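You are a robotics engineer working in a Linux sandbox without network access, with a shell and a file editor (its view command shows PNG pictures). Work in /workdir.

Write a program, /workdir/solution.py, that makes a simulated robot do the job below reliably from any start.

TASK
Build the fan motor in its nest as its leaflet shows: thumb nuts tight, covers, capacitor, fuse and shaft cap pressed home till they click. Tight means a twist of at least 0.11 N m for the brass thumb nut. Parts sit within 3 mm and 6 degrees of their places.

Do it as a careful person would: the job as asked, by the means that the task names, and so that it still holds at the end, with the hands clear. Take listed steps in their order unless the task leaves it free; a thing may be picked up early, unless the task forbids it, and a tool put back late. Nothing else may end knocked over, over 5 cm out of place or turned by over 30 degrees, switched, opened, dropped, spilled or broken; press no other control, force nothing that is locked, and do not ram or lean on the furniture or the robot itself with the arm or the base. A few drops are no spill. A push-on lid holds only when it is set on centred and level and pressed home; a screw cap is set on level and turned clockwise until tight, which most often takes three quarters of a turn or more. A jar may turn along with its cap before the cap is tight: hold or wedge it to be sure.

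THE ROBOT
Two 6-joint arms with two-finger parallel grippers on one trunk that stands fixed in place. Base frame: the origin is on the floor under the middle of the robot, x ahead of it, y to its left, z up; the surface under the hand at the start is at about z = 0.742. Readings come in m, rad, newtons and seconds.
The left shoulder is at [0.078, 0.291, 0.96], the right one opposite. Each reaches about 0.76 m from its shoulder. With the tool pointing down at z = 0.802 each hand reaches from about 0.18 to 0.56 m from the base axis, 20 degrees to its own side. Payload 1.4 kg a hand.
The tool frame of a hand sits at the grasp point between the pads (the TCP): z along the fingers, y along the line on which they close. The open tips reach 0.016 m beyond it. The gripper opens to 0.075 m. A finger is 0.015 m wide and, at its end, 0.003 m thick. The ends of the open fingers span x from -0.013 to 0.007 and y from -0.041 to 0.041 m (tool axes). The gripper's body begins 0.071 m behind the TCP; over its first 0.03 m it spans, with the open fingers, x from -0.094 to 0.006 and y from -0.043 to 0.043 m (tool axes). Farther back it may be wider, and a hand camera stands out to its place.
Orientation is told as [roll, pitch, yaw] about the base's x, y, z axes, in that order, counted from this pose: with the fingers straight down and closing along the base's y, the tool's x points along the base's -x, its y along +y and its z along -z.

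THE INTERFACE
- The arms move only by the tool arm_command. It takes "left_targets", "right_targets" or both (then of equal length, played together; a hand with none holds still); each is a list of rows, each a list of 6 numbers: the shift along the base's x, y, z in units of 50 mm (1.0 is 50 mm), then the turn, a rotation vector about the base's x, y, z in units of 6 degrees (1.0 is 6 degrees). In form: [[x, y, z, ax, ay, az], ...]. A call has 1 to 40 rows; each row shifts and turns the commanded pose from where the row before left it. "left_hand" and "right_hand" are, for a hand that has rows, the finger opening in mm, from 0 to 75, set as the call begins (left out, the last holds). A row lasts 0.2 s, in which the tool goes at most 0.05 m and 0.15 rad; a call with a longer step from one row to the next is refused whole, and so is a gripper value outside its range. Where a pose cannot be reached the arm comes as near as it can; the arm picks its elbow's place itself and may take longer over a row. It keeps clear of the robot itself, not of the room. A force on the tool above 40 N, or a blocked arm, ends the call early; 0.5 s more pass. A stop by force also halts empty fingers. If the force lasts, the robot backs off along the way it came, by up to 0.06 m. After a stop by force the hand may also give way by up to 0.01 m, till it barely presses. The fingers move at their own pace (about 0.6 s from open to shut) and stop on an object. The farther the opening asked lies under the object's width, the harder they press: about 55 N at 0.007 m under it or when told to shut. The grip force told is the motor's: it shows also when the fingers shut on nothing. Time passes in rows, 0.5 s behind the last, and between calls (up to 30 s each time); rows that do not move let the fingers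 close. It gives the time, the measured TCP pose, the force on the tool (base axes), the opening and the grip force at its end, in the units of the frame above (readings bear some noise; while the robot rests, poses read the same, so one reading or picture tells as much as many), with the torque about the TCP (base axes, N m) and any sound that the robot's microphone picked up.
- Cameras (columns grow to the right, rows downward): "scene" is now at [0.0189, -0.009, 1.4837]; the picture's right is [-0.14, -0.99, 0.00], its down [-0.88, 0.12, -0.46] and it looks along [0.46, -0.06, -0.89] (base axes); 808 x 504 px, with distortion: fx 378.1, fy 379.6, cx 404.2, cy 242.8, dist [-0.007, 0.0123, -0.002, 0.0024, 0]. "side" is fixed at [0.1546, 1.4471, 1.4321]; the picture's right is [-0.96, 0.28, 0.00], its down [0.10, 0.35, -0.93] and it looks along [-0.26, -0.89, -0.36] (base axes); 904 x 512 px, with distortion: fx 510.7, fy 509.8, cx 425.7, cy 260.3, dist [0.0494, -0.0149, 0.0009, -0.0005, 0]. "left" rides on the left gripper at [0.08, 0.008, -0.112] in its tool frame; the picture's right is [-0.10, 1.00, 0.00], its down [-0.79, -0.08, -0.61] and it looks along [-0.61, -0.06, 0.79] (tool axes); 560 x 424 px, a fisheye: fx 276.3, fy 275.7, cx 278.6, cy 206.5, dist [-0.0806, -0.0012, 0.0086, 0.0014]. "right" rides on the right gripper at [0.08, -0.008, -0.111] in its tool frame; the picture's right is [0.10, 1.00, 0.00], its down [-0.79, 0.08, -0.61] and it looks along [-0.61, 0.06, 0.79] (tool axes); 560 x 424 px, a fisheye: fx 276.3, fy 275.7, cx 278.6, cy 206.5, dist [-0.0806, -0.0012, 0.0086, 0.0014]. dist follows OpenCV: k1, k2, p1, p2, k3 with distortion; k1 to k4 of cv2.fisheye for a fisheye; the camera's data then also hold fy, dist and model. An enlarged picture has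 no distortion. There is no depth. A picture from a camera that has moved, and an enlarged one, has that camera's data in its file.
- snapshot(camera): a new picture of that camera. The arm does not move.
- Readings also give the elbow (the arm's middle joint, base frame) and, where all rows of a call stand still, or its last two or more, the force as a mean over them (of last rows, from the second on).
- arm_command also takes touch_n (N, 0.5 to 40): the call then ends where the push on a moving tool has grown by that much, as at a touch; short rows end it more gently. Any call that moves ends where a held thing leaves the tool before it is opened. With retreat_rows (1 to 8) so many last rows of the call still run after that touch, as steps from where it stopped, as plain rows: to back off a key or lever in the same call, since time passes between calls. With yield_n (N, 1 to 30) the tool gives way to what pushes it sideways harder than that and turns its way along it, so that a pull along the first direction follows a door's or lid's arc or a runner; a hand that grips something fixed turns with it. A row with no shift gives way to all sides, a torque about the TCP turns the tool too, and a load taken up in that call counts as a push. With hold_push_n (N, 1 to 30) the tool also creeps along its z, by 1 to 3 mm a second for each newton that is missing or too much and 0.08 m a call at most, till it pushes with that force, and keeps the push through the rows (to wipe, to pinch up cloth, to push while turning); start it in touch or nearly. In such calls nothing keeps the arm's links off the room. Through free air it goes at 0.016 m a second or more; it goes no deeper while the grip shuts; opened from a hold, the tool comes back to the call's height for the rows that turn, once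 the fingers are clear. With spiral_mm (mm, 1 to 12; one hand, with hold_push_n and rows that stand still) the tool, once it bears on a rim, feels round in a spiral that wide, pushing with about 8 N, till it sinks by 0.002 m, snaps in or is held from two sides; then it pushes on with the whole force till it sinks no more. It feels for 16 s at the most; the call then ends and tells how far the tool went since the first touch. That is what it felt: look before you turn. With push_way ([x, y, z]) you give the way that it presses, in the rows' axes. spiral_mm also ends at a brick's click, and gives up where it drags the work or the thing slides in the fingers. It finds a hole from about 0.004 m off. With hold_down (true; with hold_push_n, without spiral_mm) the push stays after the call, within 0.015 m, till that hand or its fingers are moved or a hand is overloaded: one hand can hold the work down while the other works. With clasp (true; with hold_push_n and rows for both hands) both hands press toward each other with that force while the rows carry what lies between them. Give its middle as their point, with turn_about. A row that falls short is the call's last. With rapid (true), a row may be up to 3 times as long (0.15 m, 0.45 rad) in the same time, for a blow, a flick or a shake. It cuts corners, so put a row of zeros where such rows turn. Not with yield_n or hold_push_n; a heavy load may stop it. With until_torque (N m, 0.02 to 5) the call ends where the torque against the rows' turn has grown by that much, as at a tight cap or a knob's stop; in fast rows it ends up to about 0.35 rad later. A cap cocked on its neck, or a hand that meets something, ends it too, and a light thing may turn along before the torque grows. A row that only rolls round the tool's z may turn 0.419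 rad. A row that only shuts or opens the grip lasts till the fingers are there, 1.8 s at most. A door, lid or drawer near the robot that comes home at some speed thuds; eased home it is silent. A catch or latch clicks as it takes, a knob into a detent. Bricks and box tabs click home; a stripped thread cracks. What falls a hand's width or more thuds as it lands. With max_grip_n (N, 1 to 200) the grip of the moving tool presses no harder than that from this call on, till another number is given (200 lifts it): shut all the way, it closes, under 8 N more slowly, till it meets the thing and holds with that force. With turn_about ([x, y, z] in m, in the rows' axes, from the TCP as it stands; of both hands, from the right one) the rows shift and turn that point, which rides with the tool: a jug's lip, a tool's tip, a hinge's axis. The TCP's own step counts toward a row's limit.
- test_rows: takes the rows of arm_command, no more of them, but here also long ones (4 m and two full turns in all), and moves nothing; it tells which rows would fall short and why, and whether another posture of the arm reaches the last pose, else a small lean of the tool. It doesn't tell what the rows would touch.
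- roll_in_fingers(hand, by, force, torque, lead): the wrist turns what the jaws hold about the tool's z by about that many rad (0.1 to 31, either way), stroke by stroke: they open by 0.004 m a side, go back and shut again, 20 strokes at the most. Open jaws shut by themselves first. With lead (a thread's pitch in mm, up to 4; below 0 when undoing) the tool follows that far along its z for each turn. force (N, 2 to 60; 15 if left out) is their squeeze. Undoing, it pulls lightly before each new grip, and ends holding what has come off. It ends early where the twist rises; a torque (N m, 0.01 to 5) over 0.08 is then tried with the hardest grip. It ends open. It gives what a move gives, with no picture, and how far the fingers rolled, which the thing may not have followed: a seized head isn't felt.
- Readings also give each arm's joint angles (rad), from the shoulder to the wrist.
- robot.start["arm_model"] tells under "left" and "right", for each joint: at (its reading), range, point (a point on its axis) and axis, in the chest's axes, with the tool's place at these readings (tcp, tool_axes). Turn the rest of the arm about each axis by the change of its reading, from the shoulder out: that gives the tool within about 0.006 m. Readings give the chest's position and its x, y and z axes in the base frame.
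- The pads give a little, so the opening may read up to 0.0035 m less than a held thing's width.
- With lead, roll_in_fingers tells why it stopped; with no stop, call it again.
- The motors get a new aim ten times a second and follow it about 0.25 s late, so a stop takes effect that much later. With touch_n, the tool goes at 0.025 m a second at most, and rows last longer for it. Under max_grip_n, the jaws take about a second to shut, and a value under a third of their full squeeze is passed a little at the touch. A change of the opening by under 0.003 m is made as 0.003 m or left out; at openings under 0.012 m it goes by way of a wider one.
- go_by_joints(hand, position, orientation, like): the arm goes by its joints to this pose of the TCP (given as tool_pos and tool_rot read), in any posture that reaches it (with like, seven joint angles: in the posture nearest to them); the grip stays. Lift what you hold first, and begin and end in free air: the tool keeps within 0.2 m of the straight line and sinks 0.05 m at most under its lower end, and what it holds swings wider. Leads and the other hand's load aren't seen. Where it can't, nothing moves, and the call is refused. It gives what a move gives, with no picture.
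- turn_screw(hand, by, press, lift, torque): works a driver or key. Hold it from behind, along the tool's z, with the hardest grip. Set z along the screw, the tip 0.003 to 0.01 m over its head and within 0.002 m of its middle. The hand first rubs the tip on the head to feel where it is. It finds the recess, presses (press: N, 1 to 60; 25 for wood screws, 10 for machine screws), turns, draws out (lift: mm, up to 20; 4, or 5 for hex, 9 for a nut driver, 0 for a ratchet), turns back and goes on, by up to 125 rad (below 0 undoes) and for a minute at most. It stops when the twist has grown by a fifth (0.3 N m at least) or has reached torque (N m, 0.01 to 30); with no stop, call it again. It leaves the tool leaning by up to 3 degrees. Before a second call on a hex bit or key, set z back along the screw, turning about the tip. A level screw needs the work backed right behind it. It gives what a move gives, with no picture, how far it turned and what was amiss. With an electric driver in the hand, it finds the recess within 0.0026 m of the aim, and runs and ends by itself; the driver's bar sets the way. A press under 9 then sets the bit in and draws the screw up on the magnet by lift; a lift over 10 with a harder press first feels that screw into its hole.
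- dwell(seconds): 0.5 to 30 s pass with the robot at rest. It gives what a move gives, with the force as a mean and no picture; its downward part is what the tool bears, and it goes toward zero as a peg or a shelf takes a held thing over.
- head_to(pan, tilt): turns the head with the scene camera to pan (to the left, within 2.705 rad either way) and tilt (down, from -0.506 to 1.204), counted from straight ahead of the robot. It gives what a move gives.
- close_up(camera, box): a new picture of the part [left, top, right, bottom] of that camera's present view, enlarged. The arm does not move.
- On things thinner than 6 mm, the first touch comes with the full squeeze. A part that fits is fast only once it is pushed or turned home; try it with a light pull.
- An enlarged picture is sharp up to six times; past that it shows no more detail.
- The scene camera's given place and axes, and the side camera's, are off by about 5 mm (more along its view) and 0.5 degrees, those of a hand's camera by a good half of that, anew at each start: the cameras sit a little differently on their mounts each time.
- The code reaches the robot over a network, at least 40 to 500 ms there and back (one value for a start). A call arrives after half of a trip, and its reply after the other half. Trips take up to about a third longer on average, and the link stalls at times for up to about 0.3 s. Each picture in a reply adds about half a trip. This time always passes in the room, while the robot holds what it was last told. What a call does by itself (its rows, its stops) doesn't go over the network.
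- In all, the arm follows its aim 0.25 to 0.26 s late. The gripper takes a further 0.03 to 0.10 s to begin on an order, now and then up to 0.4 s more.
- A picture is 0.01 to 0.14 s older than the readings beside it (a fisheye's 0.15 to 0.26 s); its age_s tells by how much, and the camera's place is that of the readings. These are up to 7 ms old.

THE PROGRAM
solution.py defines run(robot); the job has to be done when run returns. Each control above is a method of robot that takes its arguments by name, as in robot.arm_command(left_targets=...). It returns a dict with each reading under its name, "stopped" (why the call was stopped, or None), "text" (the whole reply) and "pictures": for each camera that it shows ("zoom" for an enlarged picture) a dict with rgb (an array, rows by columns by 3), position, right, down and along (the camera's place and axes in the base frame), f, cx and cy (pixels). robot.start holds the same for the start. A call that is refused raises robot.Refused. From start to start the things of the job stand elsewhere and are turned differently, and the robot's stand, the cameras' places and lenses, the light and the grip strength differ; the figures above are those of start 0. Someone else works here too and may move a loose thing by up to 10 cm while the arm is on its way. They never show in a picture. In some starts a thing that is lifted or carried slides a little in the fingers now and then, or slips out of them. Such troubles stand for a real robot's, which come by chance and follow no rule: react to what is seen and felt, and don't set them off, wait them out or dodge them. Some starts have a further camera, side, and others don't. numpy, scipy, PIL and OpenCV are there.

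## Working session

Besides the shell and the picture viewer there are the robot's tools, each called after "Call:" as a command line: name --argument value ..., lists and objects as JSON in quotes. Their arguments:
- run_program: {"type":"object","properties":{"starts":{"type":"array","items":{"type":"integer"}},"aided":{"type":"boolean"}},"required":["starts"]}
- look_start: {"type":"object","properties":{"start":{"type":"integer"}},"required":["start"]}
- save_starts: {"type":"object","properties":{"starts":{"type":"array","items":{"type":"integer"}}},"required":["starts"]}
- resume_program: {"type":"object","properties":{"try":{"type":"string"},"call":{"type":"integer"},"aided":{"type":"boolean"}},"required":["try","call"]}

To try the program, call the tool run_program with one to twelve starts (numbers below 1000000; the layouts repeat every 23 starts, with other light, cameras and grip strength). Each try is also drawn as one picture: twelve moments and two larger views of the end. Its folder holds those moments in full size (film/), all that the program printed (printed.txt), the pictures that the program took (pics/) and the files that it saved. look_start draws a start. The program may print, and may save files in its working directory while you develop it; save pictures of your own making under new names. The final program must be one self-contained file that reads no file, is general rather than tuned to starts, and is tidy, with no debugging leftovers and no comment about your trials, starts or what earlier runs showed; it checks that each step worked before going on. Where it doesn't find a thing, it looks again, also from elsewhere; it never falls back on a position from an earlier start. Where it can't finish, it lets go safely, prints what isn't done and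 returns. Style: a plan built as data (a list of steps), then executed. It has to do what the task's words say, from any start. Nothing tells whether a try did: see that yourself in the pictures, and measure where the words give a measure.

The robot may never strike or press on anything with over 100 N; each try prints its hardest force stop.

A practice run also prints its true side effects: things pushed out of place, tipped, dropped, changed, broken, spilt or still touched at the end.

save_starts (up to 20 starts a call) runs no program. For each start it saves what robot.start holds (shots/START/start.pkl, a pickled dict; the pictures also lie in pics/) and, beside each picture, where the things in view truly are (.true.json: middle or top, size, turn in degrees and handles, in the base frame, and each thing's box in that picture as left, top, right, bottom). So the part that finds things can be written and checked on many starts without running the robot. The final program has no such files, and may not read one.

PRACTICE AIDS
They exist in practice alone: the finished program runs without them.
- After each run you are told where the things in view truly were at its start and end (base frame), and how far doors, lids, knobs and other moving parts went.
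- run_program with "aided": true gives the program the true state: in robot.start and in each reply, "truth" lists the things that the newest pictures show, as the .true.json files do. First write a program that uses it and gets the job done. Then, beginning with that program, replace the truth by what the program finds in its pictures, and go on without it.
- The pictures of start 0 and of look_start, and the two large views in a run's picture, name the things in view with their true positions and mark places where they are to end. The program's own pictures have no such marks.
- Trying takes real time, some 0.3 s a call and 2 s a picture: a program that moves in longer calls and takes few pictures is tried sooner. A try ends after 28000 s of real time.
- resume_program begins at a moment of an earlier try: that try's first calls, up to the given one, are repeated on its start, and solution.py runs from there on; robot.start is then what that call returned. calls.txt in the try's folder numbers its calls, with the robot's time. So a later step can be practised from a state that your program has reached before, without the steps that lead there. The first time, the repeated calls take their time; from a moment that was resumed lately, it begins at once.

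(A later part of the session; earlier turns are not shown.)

View /workdir/pics/a.png

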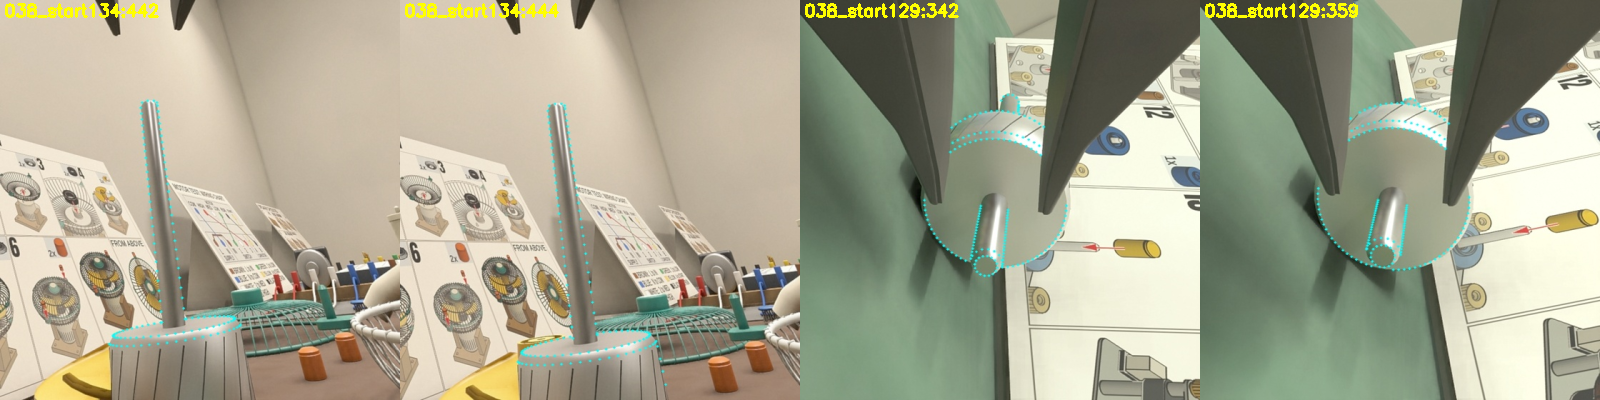

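```bash
cd /workdir; wc -l src/*.py; ls; ls dev
```

```text
   111 src/00_head.py
   154 src/10_solids.py
   174 src/20_models.py
   241 src/30_vision.py
   189 src/35_survey.py
    57 src/40_belief.py
   113 src/45_arm.py
   169 src/50_hand.py
   277 src/55_bench.py
   314 src/60_planner.py
    92 src/65_travel.py
   162 src/70_skills.py
   170 src/72_fitting.py
    94 src/75_screw.py
   193 src/90_plan.py
  2510 total
dev
pics
runs
shots
solution.py
src
start0
survey.py
survey2.py
__pycache__
a1.py
a2.py
a3.py
b1.py
bias.py
build.py
c1.py
c2.py
c3.py
c4.py
calib.py
cap0.py
capm.py
core.py
desc_an.py
dry.py
e.sh
e1.py
e2.pkl
e2.py
e3.py
e4.py
e5.py
ed.py
enters.py
f1.py
f2.py
g1.py
harness.py
kin0.py
l.sh
ld.py
m1.py
m2.py
m3.py
m4.py
m5.py
mem.py
mem2.py
mk.py
mk0.py
mk1.py
mk2.py
mk3.py
mk4.py
mock0.py
nest.pkl
ortho.py
p1.py
p10.py
p11.py
p12.py
p13.py
p2.py
p3.py
p3.sh
p4.py
p5.py
p5.sh
p6.py
p7.py
p8.py
p9.py
q1.py
reach.py
s.sh
st1.py
st2.py
st3.py
sup.py
util.py
v.py
v2.py
x0.py
x_desc.py
xc.py
```

```bash
cd /workdir; cat src/00_head.py src/45_arm.py src/50_hand.py
```

```text
"""Builds the fan motor in its nest, step by step as the leaflet shows.

Every thing is a small set of solids whose edges are fitted to enlarged pictures. The head camera
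maps the table, the hand cameras guide each grasp and each fit, and every fit also corrects a model
of the arm's own errors. Parts are set by position, pressed by force, and checked by eye.
"""
import contextlib
import functools
import itertools
from dataclasses import dataclass

import cv2
import numpy as np
from scipy.spatial import ConvexHull, cKDTree
from scipy.spatial.transform import Rotation

MM = 1e-3
DEG = np.pi / 180
UP = np.array([0.0, 0.0, 1.0])
DOWN = np.diag([-1.0, 1, -1])
TABLE_Z = 0.742


class Trouble(Exception):
    """A step did not work out."""


@contextlib.contextmanager
def tolerated():
    """Reports a trouble and goes on."""
    try:
        yield
    except Trouble as trouble:
        print("Trouble:", trouble)


# ---------------------------------------------------------------- poses

def unit(v):
    return v / np.maximum(np.linalg.norm(v, axis=-1, keepdims=True), 1e-12)


def pose(place=(0, 0, 0), turn=None):
    out = np.eye(4)
    out[:3, 3] = place
    if turn is not None:
        out[:3, :3] = turn
    return out


def spin(axis, angle):
    """Rotation matrices about a coordinate axis; the angle may be an array."""
    c, s = np.cos(angle), np.sin(angle)
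    i, j = (axis + 1) % 3, (axis + 2) % 3
    out = np.zeros(np.shape(angle) + (3, 3))
    out[..., axis, axis] = 1
    out[..., i, i], out[..., i, j], out[..., j, i], out[..., j, j] = c, -s, s, c
    return out


def turn_of(vector):
    return cv2.Rodrigues(np.asarray(vector, float))[0]


def vector_of(turn):
    return Rotation.from_matrix(turn[..., :3, :3]).as_rotvec()


def inverse(T):
    return np.linalg.inv(T)


def carry(T, points):
    return points @ T[:3, :3].T + T[:3, 3]


def motion(twist, about):
    """The rigid motion that turns by twist[3:] about a point and shifts it by twist[:3]."""
    turn = turn_of(twist[3:])
    return pose(about - turn @ about + twist[:3], turn)


def twist_of(T, about):
    return np.r_[carry(T, about) - about, vector_of(T)]


def moved(T, shift):
    return pose(shift) @ T


def angle_between(a, b):
    return np.arccos(np.clip(unit(a) @ unit(b), -1, 1))


def turn_onto(a, b):
    """The least rotation that takes direction a to direction b."""
    return turn_of(unit(np.cross(a, b)) * angle_between(a, b))


def heading(direction):
    return np.arctan2(direction[1], direction[0])


def wrap(angle, period=2 * np.pi):
    return (angle + period / 2) % period - period / 2


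def spread(shift, turn):
    """A diagonal covariance of a twist from its deviations in mm and degrees."""
    return np.diag(np.r_[np.broadcast_to(shift, 3) * MM, np.broadcast_to(turn, 3) * DEG] ** 2)



# ---------------------------------------------------------------- an arm

class Arm:
    """An arm's joints, from the base to the wrist's roll, and its commands."""

    LINKS = [(2, (0.02, 0, 0)), (1, (0, 0, 0.264)), (1, (0.245, 0, 0.06)), (1, (0.074, 0, 0)),
             (2, (0, 0, 0)), (0, (0.1662, 0, -0.044))]
    TOOL = spin(1, np.pi / 2)
    LOW = np.array([-1.9, -0.7, -1.17, -1.53, -1.53, -2.05])
    HIGH = np.array([1.9, 2.0, 1.47, 1.53, 1.53, 2.05])
    STRAIGHT = -np.arctan2(0.245, 0.06)
    STIFFNESS = np.array([80, 80, 80, 10, 10, 10.0])

    def __init__(self, robot, side):
        self.robot, self.side = robot, side
        self.sign = 1 if side == "left" else -1
        self.base = np.array([0.06, 0.3 * self.sign, 0.9604])
        self.rest = np.array([1.35 * self.sign, -0.03, 0.21, 1.39, 0, 0])
        self.sounds = ""
        self.read(robot.start)
        self.aim, self.sent = self.q, self.reading

    def read(self, reply):
        turn = Rotation.from_euler("xyz", reply[self.side + "_tool_rot"]).as_matrix() @ DOWN
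        self.reading = pose(reply[self.side + "_tool_pos"], turn)
        self.q = self.solve(self.reading)
        self.wrench = np.r_[reply[self.side + "_ft_force"], reply[self.side + "_torque"]]
        self.width, self.squeeze = reply[self.side + "_gripper_width"], reply[self.side + "_grasp_force"]
        self.sounds += "".join(line for line in reply.get("text", "").splitlines() if line.startswith("heard"))
        self.reply = reply

    def chain(self, q):
        """The places and axes of the joints, the TCP's place last, and the tool's pose."""
        turn, places, axes = np.eye(3), [np.broadcast_to(self.base, q.shape[:-1] + (3,))], []
        for k, (axis, link) in enumerate(self.LINKS):
            turn = turn @ spin(axis, q[..., k])
            axes.append(turn[..., axis])
            places.append(places[-1] + turn @ link)
        tool = np.broadcast_to(np.eye(4), q.shape[:-1] + (4, 4)).copy()
        tool[..., :3, :3], tool[..., :3, 3] = turn @ self.TOOL, places[-1]
        return np.stack(places, -2), np.stack(axes, -2), tool

    def tool(self, q):
        return self.chain(q)[2]

    def solve(self, tool, least_bend=0.0):
        """The joints for tool poses; out of reach, the elbow comes out as straight as it may be."""
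        turn = tool[..., :3, :3] @ self.TOOL.T
        wrist = tool[..., :3, 3] - turn @ self.LINKS[5][1] - self.base
        yaw = np.arctan2(wrist[..., 1], wrist[..., 0])
        turn = spin(2, -yaw) @ turn
        pitch = np.arctan2(-turn[..., 2, 0], turn[..., 0, 0])
        out = np.hypot(wrist[..., 0], wrist[..., 1]) - 0.02 - 0.074 * np.cos(pitch)
        up = wrist[..., 2] + 0.074 * np.sin(pitch)
        upper, fore = 0.264, np.hypot(0.245, 0.06)
        bend = np.arccos(np.clip((out ** 2 + up ** 2 - upper ** 2 - fore ** 2) / (2 * upper * fore), -1, 1))
        bend = np.maximum(bend, least_bend)
        shoulder = np.arctan2(out, up) - np.arctan2(fore * np.sin(bend), upper + fore * np.cos(bend))
        elbow = bend + self.STRAIGHT
        return np.stack([yaw, shoulder, elbow, pitch - shoulder - elbow, np.arcsin(np.clip(turn[..., 1, 0], -1, 1)),
                         np.arctan2(-turn[..., 1, 2], turn[..., 1, 1])], -1)

    def slack(self, q):
        """How far the joints are from their nearest limit."""
        return np.minimum(q - self.LOW, self.HIGH - q).min(-1)

    def jacobian(self, q, point=(0, 0, 0)):
        places, axes, tool = self.chain(q)
        return np.c_[np.cross(axes, carry(tool, np.array(point)) - places[:-1]), axes].T

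    def forcing(self, q, force, point, torque=(0, 0, 0)):
        """What to add to the joints' aim so that a point of the tool pushes with a force."""
        return self.jacobian(q, point).T @ np.r_[force, torque] / self.STIFFNESS

    def rows(self, aims):
        """Rows of arm_command through these joint aims, with more put in where a step is too long."""
        rows = []
        for aim in aims:
            for count in itertools.count(1):
                poses = np.r_[[self.sent], self.tool(np.linspace(self.aim, aim, count + 1)[1:])]
                shifts = np.diff(poses[:, :3, 3], axis=0)
                turns = vector_of(poses[1:, :3, :3] @ poses[:-1, :3, :3].transpose(0, 2, 1))
                if np.linalg.norm(shifts, axis=1).max() < 0.047 and np.linalg.norm(turns, axis=1).max() < 0.145:
                    break
            rows += np.c_[shifts / 0.05, turns / (6 * DEG)].tolist()
            self.aim, self.sent = aim, poses[-1]
        return rows

    def follow(self, path, opening=None, **options):
        """Runs through joint places, a row each at least; returns why it was stopped, if it was."""
        rows = self.rows(np.clip(path, self.LOW - [0, 0.3, 0.1, 0, 0, 0], self.HIGH))
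        if opening is not None:
            options[self.side + "_hand"] = float(np.clip(opening / MM, 0, 75))
        for k in range(0, len(rows), 40):
            try:
                self.read(self.robot.arm_command(**{self.side + "_targets": rows[k:k + 40]}, **options))
            except self.robot.Refused as refusal:
                self.anchor()
                raise Trouble(f"a move was refused: {refusal}") from refusal
            if stopped := self.reply["stopped"]:
                self.anchor()
                return stopped
        return None

    def anchor(self):
        """Makes the present pose the commanded one, which a stop leaves known only roughly."""
        self.aim, self.sent = self.q, self.reading
        with contextlib.suppress(self.robot.Refused):
            self.read(self.robot.go_by_joints(hand=self.side, position=self.reply[self.side + "_tool_pos"],
                                              orientation=self.reply[self.side + "_tool_rot"],
                                              like=self.reply[self.side + "_joint angles"]))


# ---------------------------------------------------------------- a hand: an arm with its errors and its camera

class Hand(Arm):
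    """Moves and looks in the table's true frame, by what is believed of the arm's errors."""

    DRAG = np.array([4, 10, 9.5, 6.5, 6.3, 7]) * 1e-3
    SHAKE = np.array([1.5, 1.5, -1.3, -1.3, 1.1, 1.1, -0.9, -0.9, 0.7, 0.7, -0.5, -0.5, 0, 0, 0])
    PLAY = np.array([2, 2.5, 2.5, 2, 1.2, 1]) * 1e-3
    WANDER = np.array([3, 6, 8, 6, 4, 4]) * 1e-3
    CENTRE = np.array([0.5, 0, TABLE_Z])

    def __init__(self, robot, side, belief):
        super().__init__(robot, side)
        self.belief = belief
        first = robot.start["pictures"][side]
        self.lens = {key: first[key] for key in ("f", "cx", "cy", "dist")}
        self.offsets, self.wander, self.play, self.mount = ((side, n) for n in ("offsets", "wander", "play", "mount"))
        self.errors = ["stand", self.offsets, self.wander, self.play, self.mount]
        belief.set(self.offsets, np.zeros(6), np.diag(np.array([0.025, 0.025, 0.04, 0.06, 0.04, 0.05]) ** 2))
        belief.set(self.wander, np.zeros(6), np.diag(self.WANDER ** 2))
        belief.set(self.play, np.zeros(6), np.diag(self.PLAY ** 2))
        belief.set(self.mount, inverse(self.reading) @ camera_of(first), spread(3, 0.4))
        self.trim, self.burden = np.zeros(6), None
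        self.calibrated = False

    def error(self):
        return self.belief[self.offsets] + self.belief[self.wander] + self.belief[self.play]

    def true(self, q=None):
        """The tool's true pose at these joint readings, or now."""
        return motion(self.belief["stand"], self.CENTRE) @ self.tool((self.q if q is None else q) + self.error())

    def joints(self, tools):
        """The joint readings at which the tool truly has these poses."""
        error = self.error()
        least_bend = self.LOW[2] + error[2] - self.STRAIGHT
        return self.solve(inverse(motion(self.belief["stand"], self.CENTRE)) @ tools, max(least_bend, 0.1)) - error

    def reaches(self, tools, margin=0.06):
        q = self.joints(tools)
        return (self.slack(q) > margin) & (q[..., 2] + self.error()[2] > self.LOW[2])

    def camera(self):
        return self.true() @ self.belief[self.mount]

    def picture(self, points, margin):
        """An enlarged view of some points and of a margin (m) round them."""
        local = carry(inverse(self.camera()), points)
        angle = np.minimum(np.arctan2(np.linalg.norm(local[:, :2], axis=1), local[:, 2]), 1.2)
        radius = self.lens["f"] * angle * (1 + self.lens["dist"][0] * angle ** 2)
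        pixels = np.array([self.lens["cx"], self.lens["cy"]]) + unit(local[:, :2]) * radius[:, None]
        pixels = np.clip(pixels, (70, 10), (490, 330))
        half = np.ptp(pixels, axis=0).max() / 2 + self.lens["f"] * margin / np.linalg.norm(local, axis=1).min()
        half = np.clip(half, 45, 165)
        middle = np.clip((pixels.min(0) + pixels.max(0)) / 2, half, (560 - half, 424 - half))
        box = np.r_[middle - half, middle + half].tolist()
        return View(self.robot.close_up(camera=self.side, box=box)["pictures"]["zoom"], self.camera(), spread((0, 0, 2), 0.7))

    def carrying(self, q):
        return self.forcing(q, UP * self.burden[0], self.burden[1]) if self.burden else 0

    def gearing(self, q):
        """How the trim acts on the joints. Its third part stretches the arm, by the same length at any bend of the elbow."""
        rates = np.eye(6)
        rates[1:4, 2] = np.array([-0.5, 1, -0.5]) / max(np.sin((q[2] - self.STRAIGHT) / 2), 0.1)
        return rates

    def bias(self, q):
        """What the aim must differ from the joints for the arm to carry itself and its load."""
        return self.gearing(q) @ self.trim + self.carrying(q)

    def pressed(self):
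        """Whether something pushes the tool aside or holds it up."""
        return np.linalg.norm(self.wrench[:2]) > 5 or self.wrench[2] > 2.5

    def drag(self, q):
        """How far each joint trails its aim, by a friction that grows with the weight of the hand and its load."""
        return self.DRAG + 0.07 * np.abs(self.forcing(q, UP * 7, (-0.044, 0, -0.09)) + self.carrying(q))

    def swing(self, q):
        """A change of aim that just takes every joint through its friction."""
        return (self.drag(q) + 2e-3) * [1, 1, -1, 1, 1, 1]

    def leading(self, path):
        """Aims for a path that run ahead of it by each joint's friction."""
        aims, drag = [], self.drag(self.q)
        lead = self.aim - self.bias(self.q) - self.q
        for before, q in zip([self.q, *path], path):
            lead = np.clip(np.clip(lead, -drag, drag) + 12 * (q - before), -drag, drag)
            aims.append(q + self.bias(q) + lead)
        return aims

    def send(self, aims, opening=None, **options):
        """Runs through joint aims, and lets the belief forget what the move has changed."""
        before, span = self.q, np.ptp(np.r_[[self.q], aims], axis=0)
        stopped = self.follow(aims, opening, **options)
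        travel = np.maximum(np.abs(self.q - before), span - 2.6 * self.DRAG)
        for name, size, keep in ((self.play, self.PLAY, np.exp(-travel / 0.008)),
                                 (self.wander, self.WANDER, np.full(6, np.exp(-np.linalg.norm(self.q - before) / 1.5)))):
            self.belief.fade(name, keep, size)
        return stopped

    def move(self, path, opening=None, **options):
        return self.send([q + self.bias(q) for q in path], opening, **options)

    def line(self, goal, step, start=None):
        """Joint places along a straight way of the tool."""
        start = self.true() if start is None else start
        twist = twist_of(goal @ inverse(start), start[:3, 3])
        count = int(max(np.linalg.norm(twist[:3]) / step, np.linalg.norm(twist[3:]) / 0.1)) + 1
        return self.joints(np.array([motion(twist * (k + 1) / count, start[:3, 3]) @ start for k in range(count)]))

    def settle(self, path, opening=None, shake=SHAKE):
        """Runs a path in free air and ends with fading shakes, which take the joints through their friction."""
        swing = self.swing(path[-1])
        if stopped := self.move([*path, *(path[-1] + np.outer(shake, swing))], opening):
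            raise Trouble(stopped)
        if not self.pressed():
            miss = path[-1] - self.q
            share = np.clip(np.abs(miss / swing).max() / 2, 0.3, 0.8)
            self.trim = np.clip(self.trim + share * np.linalg.solve(self.gearing(self.q), miss), -0.016, 0.016)

    def glide(self, *tools):
        """Goes slowly and straight from pose to pose."""
        aims = self.leading(np.vstack([self.line(end, 4 * MM, start) for start, end in zip([None, *tools], tools)]))
        return self.send([*aims, aims[-1]])

    def rise(self, height):
        self.glide(moved(self.true(), UP * height))

    def rub(self, tool, point, force, radius, lead=()):
        """Touches down at a pose and bears on it, shaking and circling ever less, so that a held part feels about."""
        share, swing = np.linspace(0, 1, len(self.SHAKE)), self.swing(self.q)
        circle = spin(2, 16 * share + self.reply["time_s"])[:, :, 0] * radius * np.interp(share, (0, 0.2, 0.85), (0, 1, 0))[:, None]
        path = self.joints(np.array([moved(tool, shift) for shift in circle]))
        self.send([*self.leading(lead), *(q + self.bias(q) + self.forcing(q, -UP * force * min(1, 4 * part), point) + shake * swing
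                                          for q, part, shake in zip(path, share, self.SHAKE))])

    def push(self, tool, point, forces):
        """Aims at a pose and pushes a point of the tool straight down on top of that, a row for each force."""
        q = self.joints(tool)
        return self.move([q + self.forcing(q, -UP * force, point) for force in forces])

    def home_in(self, point, place, within):
        """Nudges a point of the tool toward a place, till it is within some mm of it along each axis."""
        for _ in range(3):
            miss = place - carry(self.true(), point)
            if np.linalg.norm(miss / within) < MM or np.linalg.norm(self.wrench[:3]) > 5:
                break
            self.nudge(point, miss)

    def nudge(self, point, shift):
        """Shifts a point of the tool a little by shoulder and wrist alone, while friction holds the rest."""
        joints = [1, 3, 4]
        rates = self.jacobian(self.q + self.error(), point)[:3, joints]
        step = np.zeros(6)
        step[joints] = np.linalg.solve(rates.T @ rates + 0.015 ** 2 * np.eye(3), rates.T @ shift)
        centre, way = self.q + self.bias(self.q), np.sign(step)
        lead = np.maximum((self.aim - centre) * way, 0.9 * self.drag(self.q))
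        aim = np.where(np.abs(step) > 1e-3, centre + way * lead + step, self.aim)
        self.send([(self.aim + aim) / 2, aim])

    def grip(self, opening):
        self.send([self.aim] * 2, opening)

    def clicked(self):
        return "snap" in self.sounds or "click" in self.sounds
```

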